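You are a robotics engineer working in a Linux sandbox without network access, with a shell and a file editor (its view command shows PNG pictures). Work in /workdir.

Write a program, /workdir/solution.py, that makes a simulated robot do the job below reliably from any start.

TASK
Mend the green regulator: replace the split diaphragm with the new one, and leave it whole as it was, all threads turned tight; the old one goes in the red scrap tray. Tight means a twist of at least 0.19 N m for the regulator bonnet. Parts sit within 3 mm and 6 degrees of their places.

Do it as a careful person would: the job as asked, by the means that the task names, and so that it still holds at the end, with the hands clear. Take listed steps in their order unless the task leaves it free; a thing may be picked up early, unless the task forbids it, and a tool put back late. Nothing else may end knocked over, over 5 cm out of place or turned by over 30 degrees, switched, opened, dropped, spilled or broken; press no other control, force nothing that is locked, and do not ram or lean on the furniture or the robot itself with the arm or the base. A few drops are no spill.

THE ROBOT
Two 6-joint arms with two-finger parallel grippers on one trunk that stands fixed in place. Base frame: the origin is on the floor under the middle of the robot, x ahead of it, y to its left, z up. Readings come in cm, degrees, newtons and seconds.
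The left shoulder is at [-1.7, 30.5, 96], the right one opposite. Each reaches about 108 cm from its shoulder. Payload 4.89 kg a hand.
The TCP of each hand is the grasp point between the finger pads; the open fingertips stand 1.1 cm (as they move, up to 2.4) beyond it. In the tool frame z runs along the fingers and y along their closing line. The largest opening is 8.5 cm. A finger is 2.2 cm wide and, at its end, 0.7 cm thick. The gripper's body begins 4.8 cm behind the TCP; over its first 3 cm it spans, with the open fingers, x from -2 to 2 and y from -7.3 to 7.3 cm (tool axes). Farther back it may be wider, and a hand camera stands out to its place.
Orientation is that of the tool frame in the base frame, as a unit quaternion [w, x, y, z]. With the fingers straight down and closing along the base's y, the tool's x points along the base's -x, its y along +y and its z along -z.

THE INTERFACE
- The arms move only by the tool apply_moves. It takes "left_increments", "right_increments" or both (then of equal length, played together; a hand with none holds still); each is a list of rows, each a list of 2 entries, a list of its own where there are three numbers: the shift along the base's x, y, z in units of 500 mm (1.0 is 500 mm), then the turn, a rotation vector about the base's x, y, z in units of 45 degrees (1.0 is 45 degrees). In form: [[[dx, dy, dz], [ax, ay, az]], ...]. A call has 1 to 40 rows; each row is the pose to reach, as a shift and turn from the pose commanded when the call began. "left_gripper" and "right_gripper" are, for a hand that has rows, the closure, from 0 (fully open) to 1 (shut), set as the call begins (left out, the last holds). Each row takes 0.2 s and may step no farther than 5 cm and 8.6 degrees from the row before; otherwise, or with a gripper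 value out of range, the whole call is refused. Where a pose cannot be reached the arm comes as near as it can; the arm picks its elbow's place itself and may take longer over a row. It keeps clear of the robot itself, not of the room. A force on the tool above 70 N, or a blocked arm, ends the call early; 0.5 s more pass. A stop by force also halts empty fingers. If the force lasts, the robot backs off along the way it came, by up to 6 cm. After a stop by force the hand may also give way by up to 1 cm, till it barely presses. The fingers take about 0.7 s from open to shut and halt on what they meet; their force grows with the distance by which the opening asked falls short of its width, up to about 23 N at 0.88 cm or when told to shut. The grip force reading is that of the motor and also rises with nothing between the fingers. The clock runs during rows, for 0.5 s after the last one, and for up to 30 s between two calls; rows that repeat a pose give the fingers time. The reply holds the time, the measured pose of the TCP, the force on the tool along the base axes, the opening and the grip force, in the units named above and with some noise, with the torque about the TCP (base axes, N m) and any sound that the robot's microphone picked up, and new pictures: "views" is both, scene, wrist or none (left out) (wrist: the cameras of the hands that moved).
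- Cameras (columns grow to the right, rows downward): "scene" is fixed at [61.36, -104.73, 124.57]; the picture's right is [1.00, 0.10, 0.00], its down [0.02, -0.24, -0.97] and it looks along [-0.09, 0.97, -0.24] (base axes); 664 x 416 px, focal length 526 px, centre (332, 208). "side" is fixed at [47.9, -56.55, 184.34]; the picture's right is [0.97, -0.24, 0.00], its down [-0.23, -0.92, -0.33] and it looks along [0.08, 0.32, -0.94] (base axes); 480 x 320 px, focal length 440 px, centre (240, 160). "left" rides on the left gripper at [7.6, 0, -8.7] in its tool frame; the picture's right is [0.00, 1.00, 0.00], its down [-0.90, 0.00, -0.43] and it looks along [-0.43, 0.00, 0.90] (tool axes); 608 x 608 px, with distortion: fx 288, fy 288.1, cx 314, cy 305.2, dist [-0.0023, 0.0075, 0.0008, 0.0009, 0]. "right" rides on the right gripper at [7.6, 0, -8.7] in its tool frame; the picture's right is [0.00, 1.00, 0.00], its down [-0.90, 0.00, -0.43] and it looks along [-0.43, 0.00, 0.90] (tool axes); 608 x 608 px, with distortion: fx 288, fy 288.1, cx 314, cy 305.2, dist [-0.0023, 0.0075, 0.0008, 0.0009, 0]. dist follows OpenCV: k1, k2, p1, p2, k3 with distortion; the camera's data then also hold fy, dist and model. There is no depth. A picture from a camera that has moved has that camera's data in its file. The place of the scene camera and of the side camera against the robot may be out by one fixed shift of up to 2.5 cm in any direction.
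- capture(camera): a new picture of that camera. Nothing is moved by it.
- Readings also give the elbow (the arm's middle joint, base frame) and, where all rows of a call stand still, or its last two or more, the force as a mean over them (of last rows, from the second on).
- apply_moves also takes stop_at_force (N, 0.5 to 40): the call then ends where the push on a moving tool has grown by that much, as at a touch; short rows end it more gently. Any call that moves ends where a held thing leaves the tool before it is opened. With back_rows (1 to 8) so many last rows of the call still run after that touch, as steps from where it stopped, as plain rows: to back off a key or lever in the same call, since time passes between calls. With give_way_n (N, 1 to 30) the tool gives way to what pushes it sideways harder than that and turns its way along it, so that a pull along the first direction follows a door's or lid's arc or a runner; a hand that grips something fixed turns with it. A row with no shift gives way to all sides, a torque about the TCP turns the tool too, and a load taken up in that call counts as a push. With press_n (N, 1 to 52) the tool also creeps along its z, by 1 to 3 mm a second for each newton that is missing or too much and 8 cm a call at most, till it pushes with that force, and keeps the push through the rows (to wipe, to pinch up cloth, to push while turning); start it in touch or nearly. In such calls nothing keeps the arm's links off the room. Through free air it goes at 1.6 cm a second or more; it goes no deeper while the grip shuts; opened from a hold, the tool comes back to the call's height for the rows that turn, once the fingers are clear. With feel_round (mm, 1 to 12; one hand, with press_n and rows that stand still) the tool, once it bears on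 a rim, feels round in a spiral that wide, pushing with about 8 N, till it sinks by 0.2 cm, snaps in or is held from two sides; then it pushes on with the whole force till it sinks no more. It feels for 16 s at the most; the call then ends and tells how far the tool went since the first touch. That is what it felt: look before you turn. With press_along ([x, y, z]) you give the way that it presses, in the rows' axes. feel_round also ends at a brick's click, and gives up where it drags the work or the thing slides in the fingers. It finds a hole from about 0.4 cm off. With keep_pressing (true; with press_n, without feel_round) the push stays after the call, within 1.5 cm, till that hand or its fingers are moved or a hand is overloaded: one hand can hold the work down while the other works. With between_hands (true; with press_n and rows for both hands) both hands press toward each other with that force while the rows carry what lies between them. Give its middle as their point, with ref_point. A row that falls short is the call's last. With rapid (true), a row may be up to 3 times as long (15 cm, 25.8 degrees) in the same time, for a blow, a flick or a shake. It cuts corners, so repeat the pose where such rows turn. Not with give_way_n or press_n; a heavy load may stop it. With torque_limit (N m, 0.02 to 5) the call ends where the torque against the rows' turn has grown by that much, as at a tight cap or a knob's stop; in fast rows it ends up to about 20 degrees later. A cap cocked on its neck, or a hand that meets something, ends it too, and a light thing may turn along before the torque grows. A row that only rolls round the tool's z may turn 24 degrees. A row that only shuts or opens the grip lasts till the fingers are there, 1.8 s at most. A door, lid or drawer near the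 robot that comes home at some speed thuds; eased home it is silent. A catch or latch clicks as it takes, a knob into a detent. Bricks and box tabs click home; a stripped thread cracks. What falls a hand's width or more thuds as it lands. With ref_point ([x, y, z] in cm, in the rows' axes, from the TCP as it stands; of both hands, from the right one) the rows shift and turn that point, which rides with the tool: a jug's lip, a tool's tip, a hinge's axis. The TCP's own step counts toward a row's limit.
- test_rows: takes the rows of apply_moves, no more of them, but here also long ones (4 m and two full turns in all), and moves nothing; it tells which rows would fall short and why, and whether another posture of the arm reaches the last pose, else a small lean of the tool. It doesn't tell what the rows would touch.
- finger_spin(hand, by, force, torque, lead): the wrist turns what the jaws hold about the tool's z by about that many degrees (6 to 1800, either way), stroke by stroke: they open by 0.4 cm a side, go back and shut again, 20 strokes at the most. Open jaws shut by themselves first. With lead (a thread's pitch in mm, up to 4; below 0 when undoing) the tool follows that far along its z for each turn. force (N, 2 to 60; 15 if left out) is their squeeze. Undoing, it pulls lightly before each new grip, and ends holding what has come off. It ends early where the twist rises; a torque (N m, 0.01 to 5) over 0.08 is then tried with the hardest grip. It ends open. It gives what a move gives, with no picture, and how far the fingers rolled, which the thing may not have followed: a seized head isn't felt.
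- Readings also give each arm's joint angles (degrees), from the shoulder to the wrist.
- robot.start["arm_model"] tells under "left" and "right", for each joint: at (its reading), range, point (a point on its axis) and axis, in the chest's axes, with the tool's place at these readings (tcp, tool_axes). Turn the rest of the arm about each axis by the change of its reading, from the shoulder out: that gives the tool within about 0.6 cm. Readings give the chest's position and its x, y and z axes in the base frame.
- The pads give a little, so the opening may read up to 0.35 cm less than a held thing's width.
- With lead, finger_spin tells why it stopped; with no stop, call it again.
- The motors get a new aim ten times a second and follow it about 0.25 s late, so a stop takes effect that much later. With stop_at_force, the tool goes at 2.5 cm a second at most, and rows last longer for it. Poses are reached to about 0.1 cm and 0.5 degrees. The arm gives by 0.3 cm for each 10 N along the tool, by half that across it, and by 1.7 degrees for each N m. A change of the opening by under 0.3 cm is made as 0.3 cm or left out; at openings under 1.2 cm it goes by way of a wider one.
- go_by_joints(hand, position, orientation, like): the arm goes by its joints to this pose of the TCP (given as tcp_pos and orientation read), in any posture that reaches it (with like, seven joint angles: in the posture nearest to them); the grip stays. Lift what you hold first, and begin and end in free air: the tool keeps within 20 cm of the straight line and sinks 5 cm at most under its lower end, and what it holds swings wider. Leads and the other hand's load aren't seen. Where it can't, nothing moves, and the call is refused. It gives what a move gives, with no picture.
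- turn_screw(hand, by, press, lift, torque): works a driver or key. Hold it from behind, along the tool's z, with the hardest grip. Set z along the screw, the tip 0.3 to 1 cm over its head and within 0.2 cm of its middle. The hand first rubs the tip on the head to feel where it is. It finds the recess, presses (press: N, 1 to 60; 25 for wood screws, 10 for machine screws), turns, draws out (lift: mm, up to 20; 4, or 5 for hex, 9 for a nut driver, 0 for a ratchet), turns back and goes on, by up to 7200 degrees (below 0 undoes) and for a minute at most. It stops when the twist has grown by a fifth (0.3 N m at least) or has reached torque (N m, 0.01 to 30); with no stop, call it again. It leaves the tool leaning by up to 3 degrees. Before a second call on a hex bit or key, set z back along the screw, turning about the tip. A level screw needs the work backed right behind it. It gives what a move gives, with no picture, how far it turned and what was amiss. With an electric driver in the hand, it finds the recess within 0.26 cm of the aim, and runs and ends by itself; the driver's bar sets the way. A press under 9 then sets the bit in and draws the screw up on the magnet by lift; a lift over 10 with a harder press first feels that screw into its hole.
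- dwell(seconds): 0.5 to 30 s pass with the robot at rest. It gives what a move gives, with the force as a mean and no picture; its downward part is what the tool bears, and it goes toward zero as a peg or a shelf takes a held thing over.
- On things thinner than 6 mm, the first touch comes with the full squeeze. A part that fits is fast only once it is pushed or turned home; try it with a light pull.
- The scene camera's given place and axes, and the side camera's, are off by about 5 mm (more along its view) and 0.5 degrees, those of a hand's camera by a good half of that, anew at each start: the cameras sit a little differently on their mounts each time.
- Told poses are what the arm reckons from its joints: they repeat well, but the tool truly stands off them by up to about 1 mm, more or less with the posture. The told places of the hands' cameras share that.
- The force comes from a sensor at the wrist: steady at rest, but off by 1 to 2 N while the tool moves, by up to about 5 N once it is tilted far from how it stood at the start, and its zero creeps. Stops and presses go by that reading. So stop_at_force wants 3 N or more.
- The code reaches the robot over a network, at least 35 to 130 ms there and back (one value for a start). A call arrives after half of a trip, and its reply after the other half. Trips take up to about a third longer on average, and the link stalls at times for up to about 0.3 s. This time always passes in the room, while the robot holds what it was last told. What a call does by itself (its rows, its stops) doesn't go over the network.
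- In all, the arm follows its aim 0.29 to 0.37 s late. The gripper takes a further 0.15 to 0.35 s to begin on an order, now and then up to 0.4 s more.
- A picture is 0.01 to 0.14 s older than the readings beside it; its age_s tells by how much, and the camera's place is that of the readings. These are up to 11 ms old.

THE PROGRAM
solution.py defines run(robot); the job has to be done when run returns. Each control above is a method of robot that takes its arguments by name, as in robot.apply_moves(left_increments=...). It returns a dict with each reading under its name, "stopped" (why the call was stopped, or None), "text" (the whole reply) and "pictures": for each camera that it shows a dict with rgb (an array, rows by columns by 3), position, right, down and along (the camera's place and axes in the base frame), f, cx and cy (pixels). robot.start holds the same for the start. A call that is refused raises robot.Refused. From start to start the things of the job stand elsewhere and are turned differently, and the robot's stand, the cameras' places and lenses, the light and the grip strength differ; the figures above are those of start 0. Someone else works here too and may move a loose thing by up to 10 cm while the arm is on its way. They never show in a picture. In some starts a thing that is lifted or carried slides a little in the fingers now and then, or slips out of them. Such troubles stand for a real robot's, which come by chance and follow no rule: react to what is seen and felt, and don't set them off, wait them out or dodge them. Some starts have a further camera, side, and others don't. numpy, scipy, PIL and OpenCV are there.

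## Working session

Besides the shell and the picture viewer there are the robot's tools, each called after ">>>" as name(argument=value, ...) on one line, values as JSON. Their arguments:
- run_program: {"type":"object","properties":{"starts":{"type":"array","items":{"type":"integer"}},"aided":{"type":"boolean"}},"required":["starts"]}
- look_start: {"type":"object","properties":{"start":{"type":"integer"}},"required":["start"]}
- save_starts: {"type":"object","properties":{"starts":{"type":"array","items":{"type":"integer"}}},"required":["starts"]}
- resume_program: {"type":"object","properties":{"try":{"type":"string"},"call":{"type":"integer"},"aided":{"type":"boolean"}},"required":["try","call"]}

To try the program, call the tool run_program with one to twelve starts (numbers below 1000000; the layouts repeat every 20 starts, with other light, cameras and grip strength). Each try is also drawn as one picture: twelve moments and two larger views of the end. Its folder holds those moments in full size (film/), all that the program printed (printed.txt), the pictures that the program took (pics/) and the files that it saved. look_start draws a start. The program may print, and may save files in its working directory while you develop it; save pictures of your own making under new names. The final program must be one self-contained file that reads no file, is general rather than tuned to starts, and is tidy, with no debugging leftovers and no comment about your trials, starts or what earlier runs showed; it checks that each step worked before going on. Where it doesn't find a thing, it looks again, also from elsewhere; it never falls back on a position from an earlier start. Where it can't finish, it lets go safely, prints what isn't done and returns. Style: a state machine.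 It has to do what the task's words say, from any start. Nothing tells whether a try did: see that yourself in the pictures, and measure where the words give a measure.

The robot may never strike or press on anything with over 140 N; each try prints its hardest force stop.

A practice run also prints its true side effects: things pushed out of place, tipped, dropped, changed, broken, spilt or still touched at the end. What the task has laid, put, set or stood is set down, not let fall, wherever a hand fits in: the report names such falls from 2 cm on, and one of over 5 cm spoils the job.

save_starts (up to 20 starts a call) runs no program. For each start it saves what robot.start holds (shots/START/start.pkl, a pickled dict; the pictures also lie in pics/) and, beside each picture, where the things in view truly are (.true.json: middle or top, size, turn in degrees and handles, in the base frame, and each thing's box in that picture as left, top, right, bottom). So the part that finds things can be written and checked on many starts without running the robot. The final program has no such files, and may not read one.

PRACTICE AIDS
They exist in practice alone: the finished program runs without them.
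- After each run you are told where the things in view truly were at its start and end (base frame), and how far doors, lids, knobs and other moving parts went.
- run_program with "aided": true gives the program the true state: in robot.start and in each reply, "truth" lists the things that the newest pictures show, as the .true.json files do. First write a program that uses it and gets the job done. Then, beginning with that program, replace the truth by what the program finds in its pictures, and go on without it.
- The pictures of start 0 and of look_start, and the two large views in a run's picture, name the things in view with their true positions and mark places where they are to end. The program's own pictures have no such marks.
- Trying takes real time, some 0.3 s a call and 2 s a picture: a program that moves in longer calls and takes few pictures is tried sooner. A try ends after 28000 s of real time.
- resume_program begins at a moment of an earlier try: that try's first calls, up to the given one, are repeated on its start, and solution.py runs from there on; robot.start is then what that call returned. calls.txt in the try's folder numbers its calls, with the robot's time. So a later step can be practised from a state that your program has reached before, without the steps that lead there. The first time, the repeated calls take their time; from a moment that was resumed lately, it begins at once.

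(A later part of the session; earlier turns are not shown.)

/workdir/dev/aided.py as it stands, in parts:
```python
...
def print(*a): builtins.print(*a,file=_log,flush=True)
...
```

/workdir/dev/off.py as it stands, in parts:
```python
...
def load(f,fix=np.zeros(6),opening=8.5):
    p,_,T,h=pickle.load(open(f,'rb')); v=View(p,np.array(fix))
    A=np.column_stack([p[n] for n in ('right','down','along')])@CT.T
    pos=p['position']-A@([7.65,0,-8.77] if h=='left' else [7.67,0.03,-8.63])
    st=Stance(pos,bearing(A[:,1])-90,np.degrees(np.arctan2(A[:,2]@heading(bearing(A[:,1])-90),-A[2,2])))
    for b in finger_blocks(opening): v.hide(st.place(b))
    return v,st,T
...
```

```bash
cd /workdir && cat dev/aided.py
```

```text
import numpy as np, cv2, pickle, builtins
_log=open('log.txt','w')
def print(*a): builtins.print(*a,file=_log,flush=True)
from scipy.spatial.transform import Rotation as Rot
V = np.array([1, 1, 0]) / 2**.5; U = np.array([1, -1, 0]) / 2**.5; Z = np.array([0, 0, 1.])
def down(yaw, tilt=0.0):
    return Rot.from_euler('z', yaw, degrees=True) * Rot.from_euler('y', 180 - tilt, degrees=True)
def cl(w): return float(np.clip((8.5 - w) / 8.5, 0, 1))
class Arm:
    def __init__(s, robot, hand):
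        s.r, s.h, s.last, s.n, s.T = robot, hand, robot.start, 0, {}
        s.note(robot.start)
    def note(s, r):
        for t in r.get('truth') or []:
            if 'top' in t: s.T['traytop'] = t
            else:
                o = s.T.get(t['name'])
                if o is not None and (np.abs(np.subtract(o['centre'], t['centre'])).max() > 0.15 or abs(o['tilt'] - t['tilt']) > 1):
                    print('      truth', t['name'], t['centre'], 'tilt', t['tilt'], 'yaw', t['yaw'], t['foot_top_z'], 'tcp', s.p)
                s.T[t['name']] = t
    @property
    def p(s): return np.array(s.last[s.h + '_tcp_pos'], float)
    @property
    def R(s):
        q = s.last[s.h + '_orientation']; return Rot.from_quat([q[1], q[2], q[3], q[0]])
    @property
    def w(s): return s.last[s.h + '_width']
    def show(s, tag=''):
        l, h = s.last, s.h
        print(tag, 't', l['t'], 'p', l[h+'_tcp_pos'], 'F', l[h+'_force'], 'T', l[h+'_ft_torque'], 'w', l[h+'_width'], 'g', l[h+'_grasp_force'], 'j7', l[h+'_joint angles'][6], 'stop', (l['stopped'] or '')[:70], l['text'].split('chest axes')[1].split('\n', 1)[1:] if not l['stopped'] else [x for x in l['text'].split('\n') if 'sound' in x or 'heard' in x])
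    def rel(s, d=(0, 0, 0), rv=(0, 0, 0), grip=None, step=4.0, astep=8.0, hold=0, **kw):
        d, rv = np.array(d, float), np.array(rv, float)
        n = max(1, int(np.ceil(max(np.linalg.norm(d) / step, np.linalg.norm(rv) / astep))))
        rows = [[list(d * (i + 1) / n / 50), list(rv * (i + 1) / n / 45)] for i in range(n)]
        rows += [rows[-1]] * hold
        a = {s.h + '_increments': rows}
        if grip is not None: a[s.h + '_gripper'] = grip
        s.last = s.r.apply_moves(**a, **kw)
        if 'sound' in s.last['text'] or 'thud' in s.last['text']: print('SOUND', [x for x in s.last['text'].split('\n') if 'sound' in x or 'thud' in x])
        return s.last
    def go(s, p, R=None, fine=False, **kw):
        R = s.R if R is None else R
        s.rel(p - s.p, (R * s.R.inv()).as_rotvec(degrees=True), **kw)
        if fine:
            e = [np.round(np.linalg.norm(p - s.p), 3)]
            for i in range(3):
                if np.linalg.norm(p - s.p) < 0.035: break
                s.rel(p - s.p, (R * s.R.inv()).as_rotvec(degrees=True)); e.append(np.round(np.linalg.norm(p - s.p), 3))
            print('   fine', *e, 'ang', np.round(np.degrees((R * s.R.inv()).magnitude()), 2))
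    def pic(s, name, cam=None):
        r = s.r.capture(camera=cam or s.h); s.note(r)
        s.n += 1
        pickle.dump((r['pictures'][cam or s.h], {k: v for k, v in r.items() if k not in ('pictures', 'truth')}, dict(s.T), s.h), open('%03d_%s.pkl' % (s.n, name), 'wb'))
    def xy(s, name): return np.array(s.T[name]['centre'][:2] + [0.0])

PARTS = {'regulator bonnet': (5.4, 5.8, 3.96), 'spring button': (3.15, 4.2, 2.66), 'range spring': (3.8, 4.0, 2.47), 'pressure plate': (2.7, 3.2, 1.69), 'split diaphragm': (2.9, 2.6, 1.0), 'new diaphragm': (2.9, 2.6, 1.0)}
SEAT = {'regulator bonnet': 99.35, 'spring button': 101.8, 'range spring': 99.2, 'pressure plate': 99.0, 'split diaphragm': 98.8, 'new diaphragm': 98.8}
class Lost(Exception): pass
def run(robot):
    T = {t['name']: t for t in robot.start['truth']}
    b = np.array(T['regulator bonnet']['centre'][:2] + [0.0])
    hand = 'left' if b[1] > 0 else 'right'
    idle = Arm(robot, 'right' if hand == 'left' else 'left')
    base = np.array([6, 42 if idle.h == 'left' else -42, 0.]); d = (idle.p - base) * [1, 1, 0]
    idle.go(base + 29 * d / np.linalg.norm(d) + 128 * Z); idle.show('idle')
    a = Arm(robot, hand); R = down(45)
    a.go(b + 122 * Z - 2 * V, R); a.pic('survey')
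    a.go(b + 120 * Z - 18 * U); a.pic('survey')
    a.go(b + 120 * Z + 12 * U); a.pic('survey')
    for yaw, z in ((45, 112), (135, 107), (-45, 107), (45, 107)):
        a.go(b + z * Z, down(yaw)); a.pic('cal')
    def yaw_at(q):
        d = (b - q)[:2]
        if np.linalg.norm(d) > 14 or np.linalg.norm(d) < 1: return R
        return down(np.clip(np.degrees(np.arctan2(d[1], d[0])), -30, 120))
    def spot(name):
        best = None
        for u in np.arange(-31, 31, 1.):
            for v in np.arange(-10, 2, 1.):
                q = b + u * U + v * V
                r = 4.2 if 'bonnet' in name else 2.2
                c = [np.linalg.norm(q - b) - 7 - r, v + 15 - r + 0.5, 5 - v - r, np.linalg.norm(q[:2] - a.T['traytop']['top'][:2]) - 10 - r]
                c += [np.linalg.norm(q - a.xy(n)) - r - a.T[n]['size'][0] / 2 for n in PARTS if n in a.T and n != name and a.T[n]['centre'][2] < 95]
                sc = min(min(c), 3.5) - 0.02 * abs(u) * (-0.5 if 'bonnet' in name else 1)
                if best is None or sc > best[0]: best = sc, q
        return best[1]
    def held(name, tag):
        if abs(a.w - PARTS[name][2]) > 0.3:
            a.show('LOST ' + name + ' ' + tag); a.pic('lost'); a.pic('lostscene', 'scene'); raise Lost
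    def pick(name):
        zg, w, _ = PARTS[name]
        for k in range(4):
            q = a.xy(name); foot = a.T[name]['foot_top_z'][0]
            a.go(a.p * [1, 1, 0] + 110 * Z); a.go(q + 110 * Z, yaw_at(q), grip=cl(w)); a.pic('far_' + name)
            if np.linalg.norm(a.xy(name) - q) > 0.3: print('MOVED far'); continue
            if a.T[name]['tilt'] > 10: print('TILTED'); raise RuntimeError('tilted')
            a.go(q + (foot + zg + 4) * Z, yaw_at(q)); a.pic('near_' + name)
            if np.linalg.norm(a.xy(name) - q) > 0.3: print('MOVED near'); continue
            q = a.xy(name)
            a.go(q + (foot + zg) * Z, yaw_at(q), step=1.5, fine=True); a.pic('at_' + name)
            if np.linalg.norm(a.xy(name) - q) > 0.3: print('MOVED at'); continue
            a.rel(grip=1.0, hold=4); a.show('grip ' + name)
            a.rel(2.5 * Z, step=0.8); a.pic('lift_' + name); held(name, 'lift')
            return
    def put(name, q, foot):
        zg, w, _ = PARTS[name]
        a.go(a.p * [1, 1, 0] + (104.5 + zg) * Z); held(name, 'up')
        Rq = yaw_at(q)
        if 'split' in name:
            s = np.array([6, 42 if hand == 'left' else -42, 0.]); d = q - s; r = np.linalg.norm(d)
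            q = s + d * min(r, 87.5) / r
            a.go(s + d * min(r, 82) / r + 105 * Z, Rq); a.show('way')
        else:
            a.go(q + (104.5 + zg) * Z, Rq); held(name, 'carry')
        a.go(q + (foot + zg + (2.8 if foot > 95 else 0.6)) * Z, Rq, fine=foot > 95); a.pic('over_' + name); held(name, 'over')
        if foot > 95: a.go(q + (foot + zg + 0.5) * Z, Rq, stop_at_force=3, step=0.3); a.show('  in')
        a.rel((foot + zg - 0.5 - a.p[2]) * Z, stop_at_force=3, step=0.12); a.show('set %s (%.2f)' % (name, a.p[2] - foot - zg)); held(name, 'set')
        if 'bonnet' in name and foot > 95: return
        a.rel(grip=cl(w), hold=3); a.rel(4 * Z, step=1.5); a.pic('after_' + name)
    def transfer(name, to):
        for k in range(4):
            try:
                if k or 'bonnet' not in name or to == 'seat': pick(name)
                q, foot = {'seat': (b, SEAT[name]), 'tray': (np.array(a.T['traytop']['top'][:2] + [0]), 90.4)}.get(to) or (spot(name), 90)
                put(name, q, foot); return
            except Lost: pass
    j7 = lambda: a.last[hand + '_joint angles'][6]
    sg = 1 if hand == 'left' else -1      # joint change for a counter-clockwise turn
    def roll(deg, lead=0.0, **kw): a.rel(Z * lead * deg / 360, Z * deg, astep=kw.pop('astep', 22), **kw)
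    a.go(b + 104.3 * Z, R, grip=cl(5.8), fine=True); a.pic('at_regulator bonnet')
    for i in range(7):
        roll((-150 * sg - j7()) * sg)
        a.go(b + (104.3 + 0.12 * min(i, 4)) * Z, down(a.R.as_euler('ZYX', degrees=True)[0] + 180), fine=True)
        a.rel(grip=1.0, hold=4); a.show('grip')
        if i == 0:
            for k in range(5): roll(8, astep=4); a.show('  break')
            roll(260, 0.15)
        else: roll(300, 0.15)
        a.show('rolled')
        z = a.p[2]; a.rel(0.3 * Z, hold=2); a.show('pull')
        if a.p[2] - z > 0.2: break
        a.rel(-0.3 * Z); a.rel(grip=cl(5.8), hold=3)
    a.rel(2 * Z, step=0.7); a.rel(3 * Z); roll(-(j7() - (a.last[hand + '_joint angles'][0] - 45) * (1 if hand == 'right' else 1)) * sg * 1.0 if hand == 'right' else -(j7() - a.last[hand + '_joint angles'][0] - 45))
    a.show('back'); a.pic('lift_regulator bonnet')
    transfer('regulator bonnet', 'park')
    a.go(a.p * [1, 1, 0] + 110 * Z); a.go(b + 110 * Z + 3 * V, R); a.pic('stack')
    for n in ('spring button', 'range spring', 'pressure plate'): transfer(n, 'park')
    transfer('split diaphragm', 'tray')
    a.go(a.p * [1, 1, 0] + 102 * Z); a.go(b + 110 * Z + 3 * V, R); a.pic('stack')
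    a.go(b + 120 * Z - 12 * U); a.pic('survey')
    for n in ('new diaphragm', 'pressure plate', 'range spring', 'spring button', 'regulator bonnet'): transfer(n, 'seat')
    for i in range(7):
        room = 150 + sg * j7()
        if room > 20:
            roll(-room, 0.15, astep=8, press_n=4, torque_limit=0.12); a.show('turn')
            if a.last['stopped']: break
        a.rel(grip=cl(5.8), hold=3)
        roll((150 * sg - j7()) * sg)
        a.go(b + 104.4 * Z, down(a.R.as_euler('ZYX', degrees=True)[0] + 180), fine=True)
        a.rel(grip=1.0, hold=4); a.show('grip')
    for k in range(12):
        roll(-2.5); a.show('  r')
        if a.last[hand + '_ft_torque'][2] > 0.3: break
    a.rel(grip=cl(5.8), hold=3); a.rel(10 * Z); a.pic('end')
```

```bash
cd /workdir && cat dev/t4.py dev/t6.py dev/t7.py dev/t5.py dev/sheet.py && ls runs runs/009_start1 | head -120
```

```text
from off import *
import collections
R=collections.defaultdict(list); ims=[]
for run in FIX:
    sc,fix,V,T,true,dz=setup(run); sc.map_bench(V[:3]); sc.map_leaflet(V[:3]); sc.find_tray(V[:3]); prev=None
    #q=(sc.grid[sc.to_edge>=0]-sc.origin)@sc.axes; print('     bench',q.min(0)[:2],q.max(0)[:2])
    for f in sorted(glob.glob(f'/workdir/runs/{run}/0*.pkl')):
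        t=os.path.basename(f)[:-4].split('_',2)
        if t[1] not in ('far','after','survey','stack'): continue
        v,st,T=load(f,fix,OPEN[t[2]] if len(t)>2 else 8.5); v.balance(sc.bench_points)
        sc.poses.update({BY[n]:tpose(x) for n,x in T.items() if n in BY})
        for part in (NEW,PLATE,SPRING,BUTTON,BONNET):
            tp=sc.poses[part]; pts=sc.grid[sc.to_edge>0]; h=part.pieces[0][1][-1][1] if part in (NEW,OLD,PLATE) else (1.6 if part is BONNET else part.height*.6)
            pts=pts[sc.gap(pts+h*UP,skip=[part])>.5]+h*UP
            e=find_edges(v,part,tp,3,sc); there=tp.foot[2]<90.2
            best=[0,0]
            for k,c in enumerate(blobs([v],pts,part.colour,part.radius,4,sc.leaflet_face())):
                s=fit([v],part,Pose(c-h*UP),SLIDING,sc,reaches=(14,10,7,5,3,2)); hit=there and length(s.pose.foot-tp.foot)<.5
                if not hit and there and length(s.pose.foot-tp.foot)<part.radius: continue
                if s.score>best[int(hit)]:
                    best[int(hit)]=s.score
                    if not hit and s.score>.45: ims.append((s.score,draw(v,part,s.pose,sc,txt='%s %s %s %.2f %.2f'%(run[9:],t[0],part.name[:10],s.score,s.in_sight))))
            R[part.name,'false'].append(best[0])
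            if there and e.in_sight>.7:
                R[part.name,'true'].append(best[1])
                if best[1]<.65: ims.append((.6,draw(v,part,tp,sc,txt='MISS %s %s %s %.2f'%(run[9:],t[0],part.name[:10],best[1]))))
for k in sorted(R): print(k,len(R[k]),np.percentile(R[k],[0,2,10,50,90,98,100]))
ims.sort(key=lambda b:-b[0]); print(len(ims)); sheet([b[1] for b in ims[:24]],6)
from off import *
import json
def stance(s,h):
    q=s[h+'_orientation']; A=Rotation.from_quat(q[1:]+q[:1]).as_matrix(); return Stance(np.array(s[h+'_tcp_pos']),bearing(A[:,1])-90)
pts=lattice(np.arange(25,110,1.5),np.arange(-75,76,1.5),np.arange(60,116,2.)).reshape(-1,3)
for i in range(20):
    s=pickle.load(open(f'../shots/{i}/start.pkl','rb')); T={}
    for f in glob.glob(f'../shots/{i}/pics/*.true.json'):
        for t in json.load(open(f))['things']: T[t['name']]=t
    b=np.array(T['regulator bonnet']['centre']); V={k:View(p) for k,p in s['pictures'].items()}
    for h in ('left','right'):
        for bl in finger_blocks(8.5): V[h].hide(stance(s,h).place(bl))
    out=[]
    for names in (('scene','left','right','side'),('scene','left','right')):
        t=time.time(); c=blobs([V[n] for n in names],pts,'green',4.2,4); d=[length(x-b) for x in c]; k=int(np.argmin(d)); out.append('%d %s first %s'%(k,c[k]-b,c[0]-b if k else ''))
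    print(i,[n for n in V if V[n].shows(V[n].project(b))],*out,round(time.time()-t,1))
from off import *
import collections
R=collections.defaultdict(list); ims=[]
for run in FIX:
    sc,fix,V,T,true,dz=setup(run); sc.map_bench(V[:3]); sc.map_leaflet(V[:3]); sc.find_tray(V[:3]); hold=None
    for f in sorted(glob.glob(f'/workdir/runs/{run}/0*.pkl')):
        t=os.path.basename(f)[:-4].split('_',2)
        if t[1] not in ('at','lift','over'): continue
        part=BY[t[2]]; v,st,T=load(f,fix,OPEN[t[2]] if t[1]=='at' else part.width); v.balance(sc.bench_points)
        if t[1]=='at':
            s=fit([v],part,tpose(T[t[2]]),SLIDING); hold=st.hold_of(s.pose); hold=Pose(hold.foot*(1,0,1),hold.axis); continue
        if t[0]=='009': hold=Pose(hold.foot*(1,0,1)+[0,0,0.0],hold.axis)
        x,y,z=st.axes.T; ways=freedom([.1*x,.05*y,.5*z],[3*y])
        s=best_fit([v],part,[st.shifted(d*z).carry(hold) for d in (0,.5,1)],ways); h=st.hold_of(s.pose)
        r=[*(h.foot-hold.foot),np.degrees(np.arctan2(h.axis[0],-h.axis[2])),s.score,s.in_sight]; R[part.name,t[1]].append(r)
        if abs(r[0])>.07 or abs(r[2])>.15 or s.score<.62 or abs(r[3])>2: print(run,t,np.array(r),T[t[2]]['tilt'],tpose(T[t[2]]).foot-s.pose.foot); ims.append(draw(v,part,s.pose,txt='%s %s %.2f'%(run[9:],t[0],s.score)))
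for k in sorted(R): a=np.array(R[k]); print(k,len(a),np.median(a,0),a.std(0))
sheet(ims[:18],6)
from off import *
ims=[]
for run,pat,part in (('009_start11','018',BUTTON),('009_start13','025',BUTTON),('009_start4','030',PLATE),('009_start4','018',NEW)):
    sc,fix,V,T,true,dz=setup(run); sc.map_bench(V[:3]); sc.map_leaflet(V[:3]); sc.find_tray(V[:3])
    v,st,T=load(glob.glob(f'/workdir/runs/{run}/{pat}*.pkl')[0],fix,4); v.balance(sc.bench_points)
    sc.poses.update({BY[n]:tpose(x) for n,x in T.items() if n in BY}); tp=sc.poses[part]
    h=part.height*.6 if part is BUTTON else .2; pts=sc.grid[sc.to_edge>0]; pts=pts[sc.gap(pts+h*UP,skip=[part])>.5]+h*UP
    im=np.uint8(np.clip(v.rgb*128,0,255))[:,:,::-1].copy(); im[...,1]=255*likeness(v.rgb,part.colour); im[v.mask(sc.leaflet_face())>0,0]=0
    for c in blobs([v],pts,part.colour,part.radius,4,sc.leaflet_face()):
        s=fit([v],part,Pose(c-h*UP),SLIDING,sc,reaches=(14,10,7,5,3,2)); print(c-tp.foot,s.pose.foot-tp.foot,s.score); cv2.circle(im,tuple(np.int32(v.project(c))),8,(0,0,255),2)
    ims.append(cv2.resize(im,None,fx=.7,fy=.7))
sheet(ims,4)
import sys,cv2,numpy as np,os
# sheet.py dir ncols name[:x,y,w] ...
d=sys.argv[1]; n=int(sys.argv[2]); ims=[]
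S=int(os.environ.get('S',608))
for a in sys.argv[3:]:
    nm,*c=a.split(':')
    im=cv2.imread(os.path.join(d,nm if nm.endswith('png') else nm+'.png'))
    if im is None: im=np.zeros((S,S,3),np.uint8)
    elif c:
        x,y,w=map(int,c[0].split(','))
        im=cv2.warpAffine(im,np.float32([[S/w,0,S/2-x*S/w],[0,S/w,S/2-y*S/w]]),(S,S),flags=cv2.INTER_CUBIC)
    else:
        k=S/max(im.shape[:2]); im=cv2.warpAffine(im,np.float32([[k,0,0],[0,k,0]]),(S,S))
    cv2.putText(im,nm[-30:],(5,22),0,0.7,(0,255,255),2); ims.append(im)
while len(ims)%n: ims.append(np.zeros((S,S,3),np.uint8))
cv2.imwrite('/workdir/dev/a.png',np.vstack([np.hstack(ims[i:i+n]) for i in range(0,len(ims),n)]))
runs:
002_start0
003_start0
004_start0
005_start0
006_start0
007_start0
008_start0
009_start1
009_start11
009_start13
009_start2
009_start4
009_start8
010_start12

runs/009_start1:
001_survey.pkl
002_survey.pkl
003_survey.pkl
004_cal.pkl
005_cal.pkl
006_cal.pkl
007_cal.pkl
008_at_regulator bonnet.pkl
009_lift_regulator bonnet.pkl
010_over_regulator bonnet.pkl
011_after_regulator bonnet.pkl
012_stack.pkl
013_far_spring button.pkl
014_near_spring button.pkl
015_at_spring button.pkl
016_lift_spring button.pkl
017_over_spring button.pkl
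018_after_spring button.pkl
019_far_range spring.pkl
020_near_range spring.pkl
021_at_range spring.pkl
022_lift_range spring.pkl
023_over_range spring.pkl
024_after_range spring.pkl
025_far_pressure plate.pkl
026_near_pressure plate.pkl
027_at_pressure plate.pkl
028_lift_pressure plate.pkl
029_over_pressure plate.pkl
030_after_pressure plate.pkl
031_far_split diaphragm.pkl
032_near_split diaphragm.pkl
033_at_split diaphragm.pkl
034_lift_split diaphragm.pkl
035_over_split diaphragm.pkl
036_after_split diaphragm.pkl
037_stack.pkl
038_survey.pkl
039_far_new diaphragm.pkl
040_near_new diaphragm.pkl
041_at_new diaphragm.pkl
042_lift_new diaphragm.pkl
043_over_new diaphragm.pkl
044_after_new diaphragm.pkl
045_far_pressure plate.pkl
046_near_pressure plate.pkl
047_at_pressure plate.pkl
048_lift_pressure plate.pkl
049_over_pressure plate.pkl
050_after_pressure plate.pkl
051_far_range spring.pkl
052_near_range spring.pkl
053_at_range spring.pkl
054_lift_range spring.pkl
055_over_range spring.pkl
056_after_range spring.pkl
057_far_spring button.pkl
058_near_spring button.pkl
059_at_spring button.pkl
060_lift_spring button.pkl
061_over_spring button.pkl
062_after_spring button.pkl
063_far_regulator bonnet.pkl
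064_near_regulator bonnet.pkl
065_at_regulator bonnet.pkl
066_lift_regulator bonnet.pkl
067_over_regulator bonnet.pkl
068_end.pkl
calls.txt
film
film.png
pics
printed.txt
solution.py
```

View /workdir/start0/pics/000_scene.png

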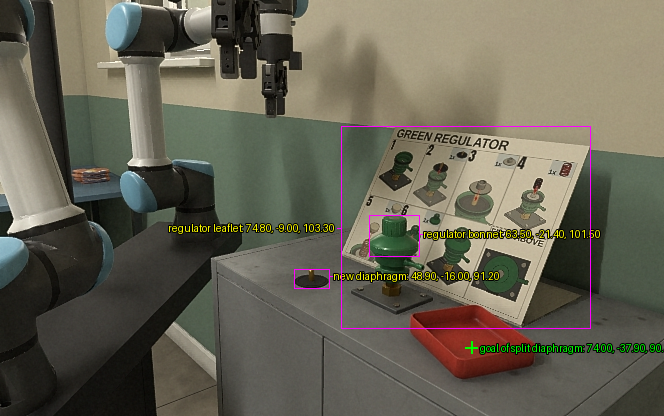

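```bash
cd /workdir && ls runs/009_start2/pics | head -8; python - <<'E'
import pickle,glob,cv2,numpy as np
fs=[glob.glob(f'runs/009_start2/{n}*.pkl')[0] for n in ('001','004','007','012','027','028','043','049')]
ims=[cv2.resize(pickle.load(open(f,'rb'))[0]['rgb'][:,:,::-1],(400,400),interpolation=cv2.INTER_AREA) for f in fs]
cv2.imwrite('dev/a.png',np.vstack([np.hstack(ims[:4]),np.hstack(ims[4:])])); print(fs)
E
head -c 3000 runs/009_start2/calls.txt; ls runs/009_start2
```

```text
000_left.json
000_left.png
000_right.json
000_right.png
000_scene.json
000_scene.png
000_side.json
000_side.png
['runs/009_start2/001_survey.pkl', 'runs/009_start2/004_cal.pkl', 'runs/009_start2/007_cal.pkl', 'runs/009_start2/012_stack.pkl', 'runs/009_start2/027_at_pressure plate.pkl', 'runs/009_start2/028_lift_pressure plate.pkl', 'runs/009_start2/043_over_new diaphragm.pkl', 'runs/009_start2/049_lost.pkl']
1 1.8 s apply_moves
2 3.9 s apply_moves
3 4.0 s capture
4 5.8 s apply_moves
5 5.9 s capture
6 8.2 s apply_moves
7 8.3 s capture
8 9.9 s apply_moves
9 10.0 s capture
10 13.2 s apply_moves
11 13.3 s capture
12 15.4 s apply_moves
13 15.5 s capture
14 19.9 s apply_moves
15 20.0 s capture
16 21.6 s apply_moves
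17 22.5 s apply_moves
18 23.4 s apply_moves
19 24.4 s apply_moves
20 24.5 s capture
21 27.1 s apply_moves
22 28.0 s apply_moves
23 28.9 s apply_moves
24 29.9 s apply_moves
25 30.8 s apply_moves
26 32.9 s apply_moves
27 34.1 s apply_moves
28 35.2 s apply_moves
29 36.4 s apply_moves
30 37.5 s apply_moves
31 38.6 s apply_moves
32 41.8 s apply_moves
33 43.1 s apply_moves
34 44.0 s apply_moves
35 46.4 s apply_moves
36 50.1 s apply_moves
37 51.0 s apply_moves
38 52.0 s apply_moves
39 52.9 s apply_moves
40 53.8 s apply_moves
41 56.2 s apply_moves
42 59.7 s apply_moves
43 61.1 s apply_moves
44 62.0 s apply_moves
45 64.3 s apply_moves
46 67.9 s apply_moves
47 68.8 s apply_moves
48 69.8 s apply_moves
49 70.7 s apply_moves
50 71.7 s apply_moves
51 74.0 s apply_moves
52 77.6 s apply_moves
53 78.9 s apply_moves
54 79.8 s apply_moves
55 81.8 s apply_moves
56 85.3 s apply_moves
57 86.2 s apply_moves
58 87.2 s apply_moves
59 88.1 s apply_moves
60 89.3 s apply_moves
61 91.6 s apply_moves
62 95.2 s apply_moves
63 96.5 s apply_moves
64 97.8 s apply_moves
65 98.8 s apply_moves
66 100.7 s apply_moves
67 100.8 s capture
68 101.8 s apply_moves
69 103.7 s apply_moves
70 105.2 s apply_moves
71 105.3 s capture
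72 107.5 s apply_moves
73 109.4 s apply_moves
74 110.8 s apply_moves
75 110.9 s capture
76 112.3 s apply_moves
77 114.0 s apply_moves
78 114.1 s capture
79 115.1 s apply_moves
80 116.7 s apply_moves
81 116.8 s capture
82 117.7 s apply_moves
83 117.8 s capture
84 119.2 s apply_moves
85 120.1 s apply_moves
86 121.1 s apply_moves
87 122.0 s apply_moves
88 122.1 s capture
89 124.3 s apply_moves
90 125.8 s apply_moves
91 126.0 s capture
92 126.9 s apply_moves
93 128.8 s apply_moves
94 130.4 s apply_moves
95 130.5 s capture
96 133.3 s apply_moves
97 135.2 s apply_moves
98 136.6 s apply_moves
99 136.7 s capture
100 138.2 s apply_moves
101 140.2 s apply_moves
102 140.3 s capture
103 141.3 s apply_moves
104 141.4 s capture
105 142.7 s apply_moves
106 143.7 s apply_moves
107 144.6 s apply_moves
108 145.6 s apply_moves
109 145.7 s capture
110 147.8 s apply_moves
111 149.3 s apply_moves
112 149.5 s capture
113 150.4 s apply_moves
114 152.2 s apply_moves
115 153.7 s apply_moves
116 153.8 s capture
117 156.1 s apply_moves
118 158.4 s apply_moves
119 159.8 s apply_moves
120 159.9 s capture
121 161.4 s apply_moves
122 163.2 s apply_moves
123 163.3 s capture
124 164.5 s apply_moves
125 164.7 s capture
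126 166.0 s apply_moves
127 166.9 s apply_moves
128 167.9 s apply_moves
129 168.8 s apply_moves
130 168.9 s capture
131 171.3 s apply_moves
132 172.8 s apply_moves
133 172.9 s capture
134 173.9 s apply_moves
135 176.6 s apply_moves
136 178.2 s apply_moves
137 178.3 s capture
138 180.6001_survey.pkl
002_survey.pkl
003_survey.pkl
004_cal.pkl
005_cal.pkl
006_cal.pkl
007_cal.pkl
008_at_regulator bonnet.pkl
009_lift_regulator bonnet.pkl
010_over_regulator bonnet.pkl
011_after_regulator bonnet.pkl
012_stack.pkl
013_far_spring button.pkl
013_far_spring button.png
014_near_spring button.pkl
014_near_spring button.png
015_at_spring button.pkl
015_at_spring button.png
016_lift_spring button.pkl
016_lift_spring button.png
017_over_spring button.pkl
017_over_spring button.png
018_after_spring button.pkl
018_after_spring button.png
019_far_range spring.pkl
020_near_range spring.pkl
021_at_range spring.pkl
022_lift_range spring.pkl
023_over_range spring.pkl
024_after_range spring.pkl
025_far_pressure plate.pkl
026_near_pressure plate.pkl
027_at_pressure plate.pkl
028_lift_pressure plate.pkl
029_over_pressure plate.pkl
030_after_pressure plate.pkl
031_far_split diaphragm.pkl
032_near_split diaphragm.pkl
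033_at_split diaphragm.pkl
034_lift_split diaphragm.pkl
035_over_split diaphragm.pkl
036_after_split diaphragm.pkl
037_stack.pkl
038_survey.pkl
039_far_new diaphragm.pkl
039_far_new diaphragm.png
040_near_new diaphragm.pkl
040_near_new diaphragm.png
041_at_new diaphragm.pkl
041_at_new diaphragm.png
042_lift_new diaphragm.pkl
042_lift_new diaphragm.png
043_over_new diaphragm.pkl
043_over_new diaphragm.png
044_after_new diaphragm.pkl
044_after_new diaphragm.png
045_far_pressure plate.pkl
046_near_pressure plate.pkl
047_at_pressure plate.pkl
048_lift_pressure plate.pkl
049_lost.pkl
049_lost.png
050_lostscene.pkl
050_lostscene.png
051_far_pressure plate.pkl
052_near_pressure plate.pkl
053_at_pressure plate.pkl
054_lift_pressure plate.pkl
055_over_pressure plate.pkl
056_after_pressure plate.pkl
057_far_range spring.pkl
058_near_range spring.pkl
059_at_range spring.pkl
060_lift_range spring.pkl
061_over_range spring.pkl
062_after_range spring.pkl
063_far_spring button.pkl
063_far_spring button.png
064_near_spring button.pkl
064_near_spring button.png
065_far_spring button.pkl
065_far_spring button.png
066_far_spring button.pkl
066_far_spring button.png
067_near_spring button.pkl
067_near_spring button.png
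068_at_spring button.pkl
068_at_spring button.png
069_far_spring button.pkl
069_far_spring button.png
calls.txt
film
film.png
pics
printed.txt
solution.py
```

View /workdir/dev/a.png

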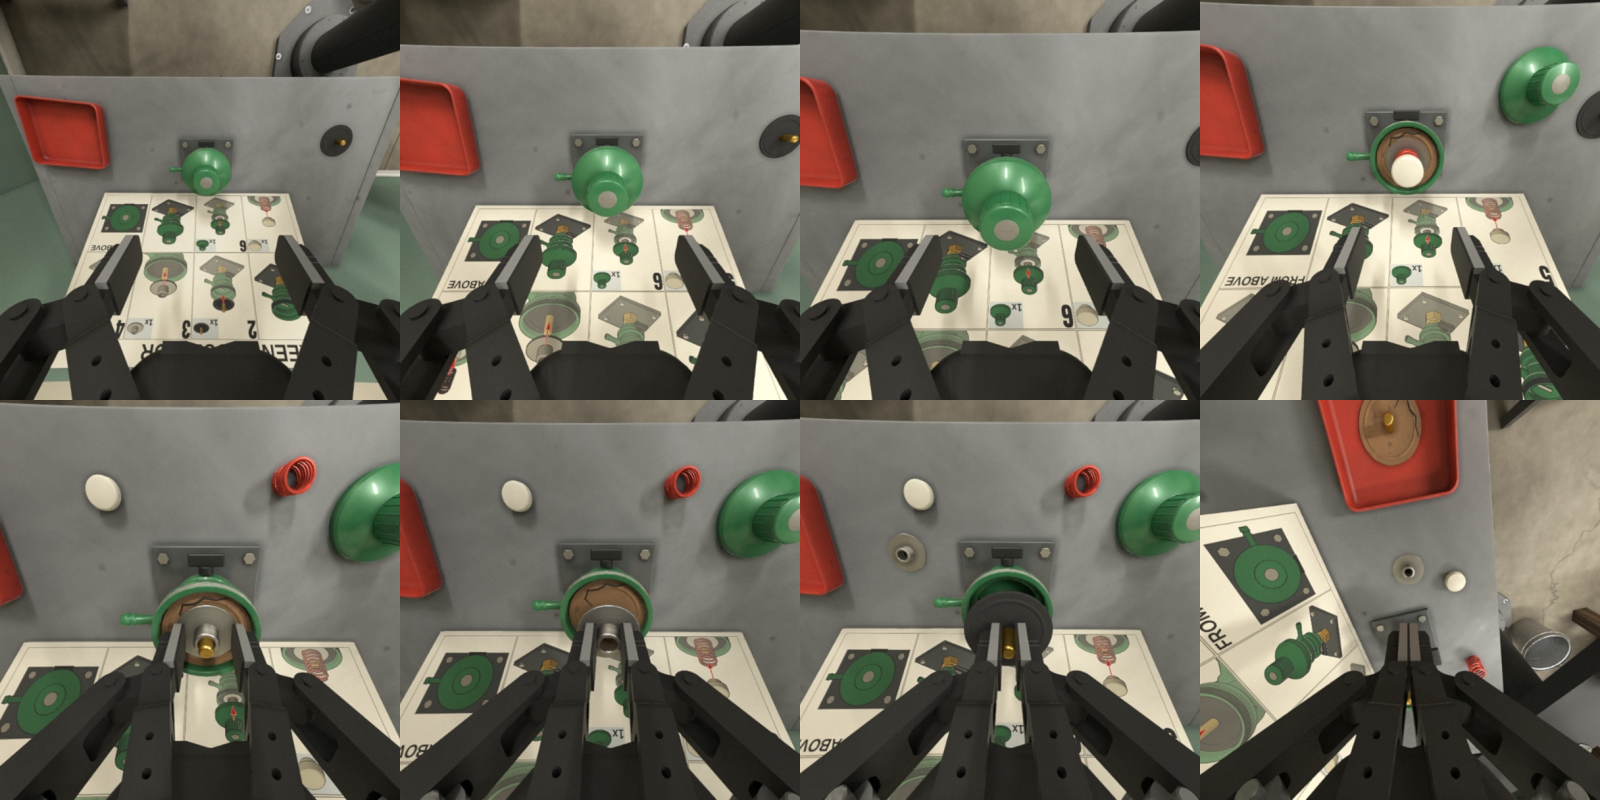

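```bash
cd /workdir && cat runs/009_start2/printed.txt | head -20; ls runs/009_start2/../009_start2/*.txt; find runs -name log.txt | head; python - <<'E'
import pickle
s=pickle.load(open('shots/3/start.pkl','rb'))
print(s.keys()); print(s['arm_model']['right']); print(s['text'][:300])
E
```

```text
idle t 1.8 p [25.51, 20.45, 128.0] F [0.2, -0.5, -0.4] T [0.08, 0.0, 0.0] w 8.5 g 0.0 j7 20.2 stop  []
   fine 0.046 0.046 0.09 0.055 ang 0.12
   fine 0.071 0.163 0.054 0.054 ang 0.38
grip t 32.9 p [67.05, -17.85, 104.38] F [2.7, -4.4, 2.3] T [0.16, 0.05, 0.0] w 3.98 g 31.3 j7 150.7 stop  []
  break t 34.1 p [67.05, -17.86, 104.38] F [2.9, -4.0, 2.3] T [0.11, 0.1, -0.32] w 3.98 g 31.6 j7 143.5 stop  []
  break t 35.2 p [67.05, -17.86, 104.39] F [3.0, -4.1, 2.4] T [0.1, 0.11, -0.21] w 3.98 g 31.3 j7 135.1 stop  []
  break t 36.4 p [67.04, -17.86, 104.39] F [2.9, -4.0, 1.6] T [0.07, 0.08, -0.1] w 3.98 g 31.1 j7 127.0 stop  []
  break t 37.5 p [67.05, -17.86, 104.39] F [2.8, -4.5, 2.2] T [0.13, 0.07, -0.03] w 3.98 g 31.2 j7 118.6 stop  []
  break t 38.6 p [67.05, -17.86, 104.4] F [3.0, -4.4, 1.8] T [0.1, 0.11, -0.03] w 3.98 g 31.7 j7 110.7 stop  []
rolled t 41.8 p [67.05, -17.85, 104.5] F [2.9, -3.9, 2.4] T [0.1, 0.13, -0.03] w 3.98 g 32.1 j7 -148.9 stop  []
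pull t 43.1 p [67.05, -17.85, 104.5] F [3.1, -3.3, -3.5] T [0.06, -0.01, -0.03] w 3.98 g 31.5 j7 -148.9 stop  []
   fine 0.047 0.07 0.163 0.122 ang 0.43
grip t 56.2 p [67.15, -17.79, 104.43] F [4.0, -0.5, 0.2] T [0.01, 0.12, 0.03] w 3.98 g 32.0 j7 149.9 stop  []
rolled t 59.7 p [67.17, -17.9, 104.58] F [1.2, -6.5, -0.8] T [0.03, -0.13, -0.03] w 3.98 g 31.8 j7 -150.4 stop  []
pull t 61.1 p [67.17, -17.9, 104.58] F [2.5, -4.0, -4.5] T [0.05, -0.15, -0.03] w 3.98 g 31.9 j7 -150.5 stop  []
   fine 0.105 0.058 0.102 0.046 ang 0.51
grip t 74.0 p [67.06, -17.87, 104.57] F [2.6, -3.5, 0.1] T [0.07, 0.07, 0.0] w 3.98 g 31.4 j7 150.3 stop  []
rolled t 77.6 p [67.02, -17.85, 104.71] F [2.5, -3.0, -0.3] T [0.0, 0.03, -0.05] w 3.98 g 32.2 j7 -149.6 stop  []
pull t 78.9 p [67.02, -17.85, 104.71] F [2.7, -2.8, -6.5] T [0.04, -0.12, -0.05] w 3.98 g 31.6 j7 -149.6 stop  []
   fine 0.046 0.127 0.054 0.046 ang 0.12
runs/009_start2/../009_start2/calls.txt
runs/009_start2/../009_start2/printed.txt
runs/010_start12/log.txt
dict_keys(['stopped', 'text', 't', 'left_tcp_pos', 'left_orientation', 'left_force', 'left_ft_torque', 'left_width', 'left_grasp_force', 'left_joint angles', 'left_elbow', 'right_tcp_pos', 'right_orientation', 'right_force', 'right_ft_torque', 'right_width', 'right_grasp_force', 'right_joint angles', 'right_elbow', 'chest position', 'chest axes', 'pictures', 'arm_model'])
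{'at': [-9.09, -23.55, 0.0, 81.84, 58.21, 89.96, -9.05], 'range': [[-170.0, 170.0], [-95.0, 112.0], [0.0, 0.0], [2.0, 164.0], [-66.0, 273.0], [-170.0, 170.0], [-175.0, 175.0]], 'point': [[6.0, -42.0, 0.0], [8.18, -28.37, 0.0], [8.18, -28.37, 0.0], [-10.66, -38.63, 38.96], [22.27, -43.89, 59.57], [24.27, -31.35, 59.57], [34.14, -32.92, 49.55]], 'axis': [[0.0, 0.0, 1.0], [0.1579, 0.9874, 0.0], [0.0, 0.0, 0.0], [0.1579, 0.9874, 0.0], [-0.1579, -0.9874, 0.0], [-0.9874, 0.1579, 0.0013], [-0.0012, 0.0009, -1.0]], 'slides': [False, False, False, False, False, False, False], 'tcp': [34.12, -32.91, 35.35], 'tool_axes': [[-1.0, 0.0006, 0.0012], [0.0006, 1.0, 0.0009], [-0.0012, 0.0009, -1.0]]}
t: 0.0
left_tcp_pos: [38.77, 1.57, 122.72]
left_orientation: [0.0, 0.0, 1.0, 0.0]
left_force: [0.0, 0.0, 0.0]
left_ft_torque: [0.0, 0.0, 0.0]
left_width: 8.51
left_grasp_force: 0.2
left_joint angles: [36.1, 2.7, 0.0, 74.8, 77.5, 90.0, 36.0]
left_elbow: [7.2, 40.19, 138.49]
right_tcp_pos: [34.12, -32
```

```bash
cd /workdir && grep -E "^(set|  in|turn|  r |grip t|LOST|SOUND)" runs/010_start12/log.txt | cut -c1-190 | tail -32; grep -E "LOST|SOUND|MOVED" runs/009_*/printed.txt | cut -c1-260; tail -5 runs/009_start2/printed.txt | cut -c1-200
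```

```text
grip t 110.9 p [67.03, -17.85, 104.31] F [0.7, -2.9, -0.4] T [0.0, -0.04, 0.03] w 3.96 g 36.6 j7 149.7 stop  []
grip t 133.7 p [67.04, -17.84, 104.48] F [1.0, -2.3, 0.1] T [-0.06, 0.0, 0.03] w 3.96 g 35.7 j7 150.2 stop  []
grip t 151.0 p [67.0, -17.85, 104.54] F [0.3, -2.7, -0.1] T [0.03, -0.06, 0.02] w 3.96 g 36.5 j7 150.3 stop  []
grip t 168.5 p [67.07, -17.78, 104.71] F [-0.7, -0.3, 2.4] T [0.03, -0.07, 0.0] w 3.96 g 36.3 j7 149.8 stop  []
set regulator bonnet (0.03) t 184.7 p [42.28, 1.33, 95.43] F [-0.5, -0.4, -0.1] T [0.06, -0.03, 0.02] w 3.96 g 36.9 j7 -8.5 stop stopped in row 7 (right hand): the force on the tool changed 
set spring button (-0.01) t 210.5 p [54.32, -17.84, 93.14] F [-0.8, -0.1, 1.1] T [0.02, -0.1, 0.03] w 2.68 g 37.0 j7 12.5 stop stopped in row 9 (right hand): the force on the tool changed by
set range spring (0.02) t 233.1 p [67.06, -30.56, 93.82] F [-0.3, -0.2, 1.7] T [0.01, -0.06, 0.02] w 2.48 g 36.2 j7 -91.9 stop stopped in row 8 (right hand): the force on the tool changed by
set pressure plate (-0.05) t 256.7 p [55.65, -10.7, 92.65] F [-0.7, -0.1, 0.8] T [0.05, -0.11, 0.03] w 1.68 g 36.8 j7 49.0 stop stopped in row 8 (right hand): the force on the tool changed b
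set split diaphragm (0.02) t 278.3 p [82.45, -34.93, 93.32] F [-0.6, -0.9, 1.0] T [0.14, -0.09, 0.03] w 1.0 g 36.6 j7 -50.1 stop stopped in row 7 (right hand): the force on the tool changed 
runs/009_start11/printed.txt:LOST pressure plate up t 250.0 p [49.36, -19.97, 107.15] F [0.2, -0.3, 0.2] T [0.05, 0.04, -0.02] w 0.0 g 17.0 j7 -34.0 stop stopped in row 4 (right hand): the held thing left the tool; the comma []
runs/009_start13/printed.txt:MOVED near
runs/009_start13/printed.txt:MOVED far
runs/009_start2/printed.txt:LOST pressure plate up t 252.7 p [73.31, -28.28, 107.24] F [0.7, -0.3, 0.2] T [0.02, 0.1, -0.01] w 0.0 g 26.6 j7 -119.8 stop stopped in row 3 (right hand): the held thing left the tool; the comma []
runs/009_start2/printed.txt:MOVED near
runs/009_start2/printed.txt:MOVED far
runs/009_start2/printed.txt:MOVED at
                                                  ~~~~^^^^^^
  File "solution.py", line 94, in pick
    if a.T[name]['tilt'] > 10: print('TILTED'); raise RuntimeError('tilted')
                                                ^^^^^^^^^^^^^^^^^^^^^^^^^^^^
RuntimeError: tilted
```

```bash
cd /workdir && grep -E "^(set|  in|turn|  r |grip t)" runs/009_start4/printed.txt | cut -c1-230 | tail -28; grep -h -o "stop stopped.*" runs/*/printed.txt | sed 's/[0-9]\+/N/g' | sort | uniq -c; grep -h -A3 "LOST" runs/009_start11/printed.txt | cut -c1-200; grep -n "truth" runs/009_start2/printed.txt | tail -22 | cut -c1-200
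```

```text
grip t 95.4 p [67.08, -24.92, 104.7] F [0.7, -3.2, 0.4] T [0.06, 0.07, 0.02] w 3.92 g 43.7 j7 150.3 stop  []
set regulator bonnet (0.02) t 112.0 p [40.15, -7.91, 95.42] F [0.5, -0.6, 0.8] T [0.14, 0.08, 0.0] w 3.88 g 43.3 j7 -16.4 stop stopped in row 8 (right hand): the force on the tool changed by as muc []
set spring button (-0.01) t 135.4 p [54.98, -14.26, 93.14] F [0.1, -0.7, 1.1] T [0.12, 0.03, 0.0] w 2.68 g 44.0 j7 -29.1 stop stopped in row 8 (right hand): the force on the tool changed by as muc []
set range spring (0.05) t 158.7 p [47.9, -18.5, 93.85] F [0.9, -0.6, 0.5] T [0.11, 0.12, 0.01] w 2.48 g 43.7 j7 -31.7 stop stopped in row 8 (right hand): the force on the tool changed by as muc []
set pressure plate (-0.03) t 181.2 p [50.09, -9.34, 92.67] F [0.2, -0.4, 0.8] T [0.05, 0.08, -0.01] w 1.68 g 43.8 j7 -22.5 stop stopped in row 8 (right hand): the force on the tool changed by as muc []
set split diaphragm (-0.05) t 204.6 p [72.93, -39.91, 93.25] F [-0.5, -0.2, 0.5] T [0.05, -0.09, -0.01] w 1.0 g 43.8 j7 -55.1 stop stopped in row 9 (right hand): the force on the tool changed by as muc []
  in t 234.8 p [66.94, -24.91, 102.19] F [0.4, -1.1, 0.2] T [0.17, 0.04, -0.02] w 1.0 g 44.2 j7 -41.5 stop  []
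set new diaphragm (0.10) t 236.6 p [66.93, -24.93, 101.8] F [0.3, -0.7, 0.9] T [0.09, 0.07, -0.02] w 1.0 g 44.0 j7 -41.5 stop stopped in row 6 (right hand): the force on the tool changed by as muc []
  in t 263.1 p [66.95, -24.89, 102.13] F [-0.4, 0.0, 0.5] T [0.03, -0.04, -0.01] w 1.68 g 43.6 j7 -41.5 stop  []
set pressure plate (0.02) t 265.1 p [66.96, -24.89, 101.72] F [0.5, 0.0, 0.9] T [0.0, 0.05, -0.01] w 1.68 g 44.6 j7 -41.5 stop stopped in row 7 (right hand): the force on the tool changed by as muc []
  in t 291.8 p [66.98, -24.94, 103.5] F [1.0, -0.6, -0.2] T [0.13, 0.14, 0.01] w 2.48 g 43.7 j7 -41.7 stop  []
set range spring (0.01) t 293.9 p [67.01, -24.92, 103.01] F [0.9, -0.7, 0.8] T [0.12, 0.11, -0.01] w 2.48 g 43.7 j7 -41.7 stop stopped in row 8 (right hand): the force on the tool changed by as muc []
  in t 319.5 p [67.02, -24.91, 105.43] F [0.1, -0.5, 0.1] T [0.07, 0.02, 0.01] w 2.68 g 43.5 j7 -41.7 stop  []
set spring button (0.08) t 321.3 p [66.98, -24.9, 105.03] F [0.3, 0.5, 1.0] T [-0.06, 0.04, 0.0] w 2.68 g 43.4 j7 -41.7 stop stopped in row 6 (right hand): the force on the tool changed by as muc []
  in t 348.7 p [66.95, -24.87, 105.22] F [0.6, -0.4, -1.0] T [0.06, 0.09, 0.01] w 3.88 g 44.0 j7 -41.9 stop  []
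set regulator bonnet (0.02) t 350.5 p [67.06, -24.96, 104.77] F [0.8, -1.7, -1.8] T [0.18, -0.01, 0.0] w 3.88 g 43.0 j7 -41.9 stop stopped in row 6 (right hand): the force on the tool changed by as muc []
turn t 356.1 p [67.02, -24.96, 104.71] F [0.2, -3.7, 2.0] T [0.13, 0.12, 0.05] w 3.88 g 43.7 j7 149.9 stop  []
grip t 368.5 p [67.08, -24.98, 104.49] F [0.2, -0.6, -0.1] T [0.07, 0.04, 0.01] w 3.96 g 43.0 j7 -150.0 stop  []
turn t 377.3 p [67.08, -24.93, 104.37] F [1.1, -0.6, 4.8] T [0.0, 0.16, 0.05] w 3.96 g 43.2 j7 149.8 stop  []
grip t 389.4 p [66.97, -24.92, 104.38] F [-0.1, -0.4, 0.8] T [0.03, 0.02, -0.02] w 3.92 g 44.1 j7 -150.0 stop  []
turn t 398.2 p [67.0, -24.99, 104.25] F [0.4, -3.1, 4.3] T [0.07, 0.13, 0.05] w 3.92 g 43.8 j7 150.0 stop  []
grip t 407.7 p [66.99, -24.93, 104.43] F [-0.1, -3.8, 0.5] T [0.1, 0.03, -0.03] w 3.88 g 43.7 j7 -150.2 stop  []
turn t 418.7 p [67.02, -25.01, 104.31] F [1.2, -0.9, 0.7] T [0.07, 0.13, -0.19] w 3.88 g 43.7 j7 122.3 stop stopped in row 37 (right hand): the torque grew by the amount asked; t []
  r t 419.7 p [67.02, -25.01, 104.31] F [0.5, -0.5, 0.4] T [0.05, 0.06, 0.18] w 3.88 g 43.7 j7 123.2 stop  []
  r t 420.6 p [67.02, -25.01, 104.31] F [0.4, -0.8, -0.1] T [0.11, 0.07, 0.23] w 3.88 g 43.4 j7 125.6 stop  []
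  r t 421.6 p [67.02, -25.01, 104.31] F [0.4, -0.1, -0.3] T [0.03, 0.08, 0.26] w 3.88 g 43.6 j7 128.1 stop  []
  r t 422.6 p [67.02, -25.0, 104.31] F [0.9, -0.1, 0.7] T [0.02, 0.14, 0.29] w 3.88 g 43.9 j7 130.7 stop  []
  r t 423.6 p [67.02, -25.0, 104.31] F [0.5, -0.4, 0.5] T [0.04, 0.08, 0.33] w 3.88 g 43.3 j7 132.9 stop  []
     10 stop stopped in row N (left hand): the force on the tool changed by as much []
      1 stop stopped in row N (left hand): the torque grew by the amount asked; th []
      4 stop stopped in row N (right hand): the force on the tool changed by as mu []
     48 stop stopped in row N (right hand): the force on the tool changed by as muc []
     22 stop stopped in row N (right hand): the force on the tool changed by as much as was asked; the commanded pose now lies on the row's line, as far along as the tool got
      2 stop stopped in row N (right hand): the held thing left the tool; the comma []
      4 stop stopped in row N (right hand): the torque grew by the amount asked; t []
      1 stop stopped in row N (right hand): the torque grew by the amount asked; the commanded pose is now the measured one
LOST pressure plate up t 250.0 p [49.36, -19.97, 107.15] F [0.2, -0.3, 0.2] T [0.05, 0.04, -0.02] w 0.0 g 17.0 j7 -34.0 stop stopped in row 4 (right hand): the held thing left the tool; the comma []
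      truth pressure plate [48.8, -19.5, 90.7] tilt 0 yaw -48.0 [90.0, 91.4] tcp [ 49.36 -19.97 107.15]
   fine 0.017 ang 0.48
grip pressure plate t 258.5 p [48.78, -19.5, 92.7] F [0.0, -0.4, 0.0] T [0.07, -0.01, -0.01] w 1.68 g 21.1 j7 -33.2 stop  []
44:      truth pressure plate [73.3, -28.4, 91.4] tilt 0 yaw 29.0 [90.7, 92.1] tcp [ 73.32 -28.4   93.39]
46:      truth pressure plate [73.3, -28.3, 90.7] tilt 0 yaw 29.0 [90.0, 91.4] tcp [ 73.32 -28.39  96.69]
49:      truth split diaphragm [66.9, -17.7, 102.5] tilt 0 yaw -45.0 [101.3, 103.7] tcp [ 66.94 -17.75 104.21]
51:      truth split diaphragm [82.4, -40.5, 92.2] tilt 0 yaw -45.0 [91.0, 93.4] tcp [ 82.46 -40.53  93.94]
53:      truth split diaphragm [82.4, -40.5, 91.6] tilt 0 yaw -45.0 [90.4, 92.8] tcp [ 82.44 -40.54  97.3 ]
56:      truth new diaphragm [45.5, -1.9, 93.7] tilt 0 yaw 158.0 [92.5, 94.9] tcp [45.53 -1.93 95.42]
58:      truth new diaphragm [67.0, -17.7, 102.8] tilt 0 yaw 159.0 [101.5, 104.0] tcp [ 67.   -17.77 104.51]
61:      truth new diaphragm [67.0, -17.8, 100.0] tilt 0 yaw 158.0 [98.8, 101.2] tcp [ 67.01 -17.82 106.45]
64:      truth pressure plate [73.3, -28.3, 93.2] tilt 0 yaw 29.0 [92.5, 93.9] tcp [ 73.34 -28.27  95.21]
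66:      truth pressure plate [73.2, -28.5, 90.7] tilt 0 yaw 36.0 [90.0, 91.4] tcp [ 73.31 -28.28 107.24]
69:      truth pressure plate [73.1, -28.5, 93.2] tilt 0 yaw 36.0 [92.5, 93.9] tcp [ 73.23 -28.59  95.16]
71:      truth pressure plate [67.0, -17.7, 102.5] tilt 0 yaw -39.0 [101.7, 103.2] tcp [ 66.96 -17.8  104.46]
74:      truth pressure plate [67.0, -17.7, 99.7] tilt 0 yaw -39.0 [99.0, 100.4] tcp [ 67.02 -17.78 105.72]
77:      truth range spring [55.0, -19.9, 94.1] tilt 0 yaw -80.0 [92.5, 95.8] tcp [ 54.95 -19.98  96.23]
79:      truth range spring [67.0, -17.7, 103.7] tilt 1 yaw -45.0 [102.0, 105.4] tcp [ 67.   -17.79 105.82]
82:      truth range spring [67.0, -17.7, 100.9] tilt 0 yaw -45.0 [99.2, 102.5] tcp [ 67.01 -17.86 106.95]
83:      truth spring button [72.6, -31.9, 90.8] tilt 0 yaw -12.0 [90.0, 91.6] tcp [ 66.96 -30.49  97.06]
85:      truth spring button [76.2, -32.8, 90.8] tilt 0 yaw -12.0 [90.0, 91.6] tcp [ 72.62 -31.85 110.08]
88:      truth spring button [76.4, -33.2, 91.1] tilt 47 yaw -2.0 [89.2, 92.9] tcp [ 76.24 -32.85  93.15]
89:      truth split diaphragm [82.2, -39.5, 91.6] tilt 0 yaw -42.0 [90.4, 92.8] tcp [ 76.24 -32.85  93.15]
90:      truth red scrap tray [83.8, -41.4, 91.5] tilt 0 yaw -46.0 [90.0, 93.0] tcp [ 76.24 -32.85  93.15]
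92:      truth spring button [76.3, -33.1, 91.1] tilt 50 yaw 2.0 [89.1, 93.0] tcp [ 76.41 -33.18 110.05]
```

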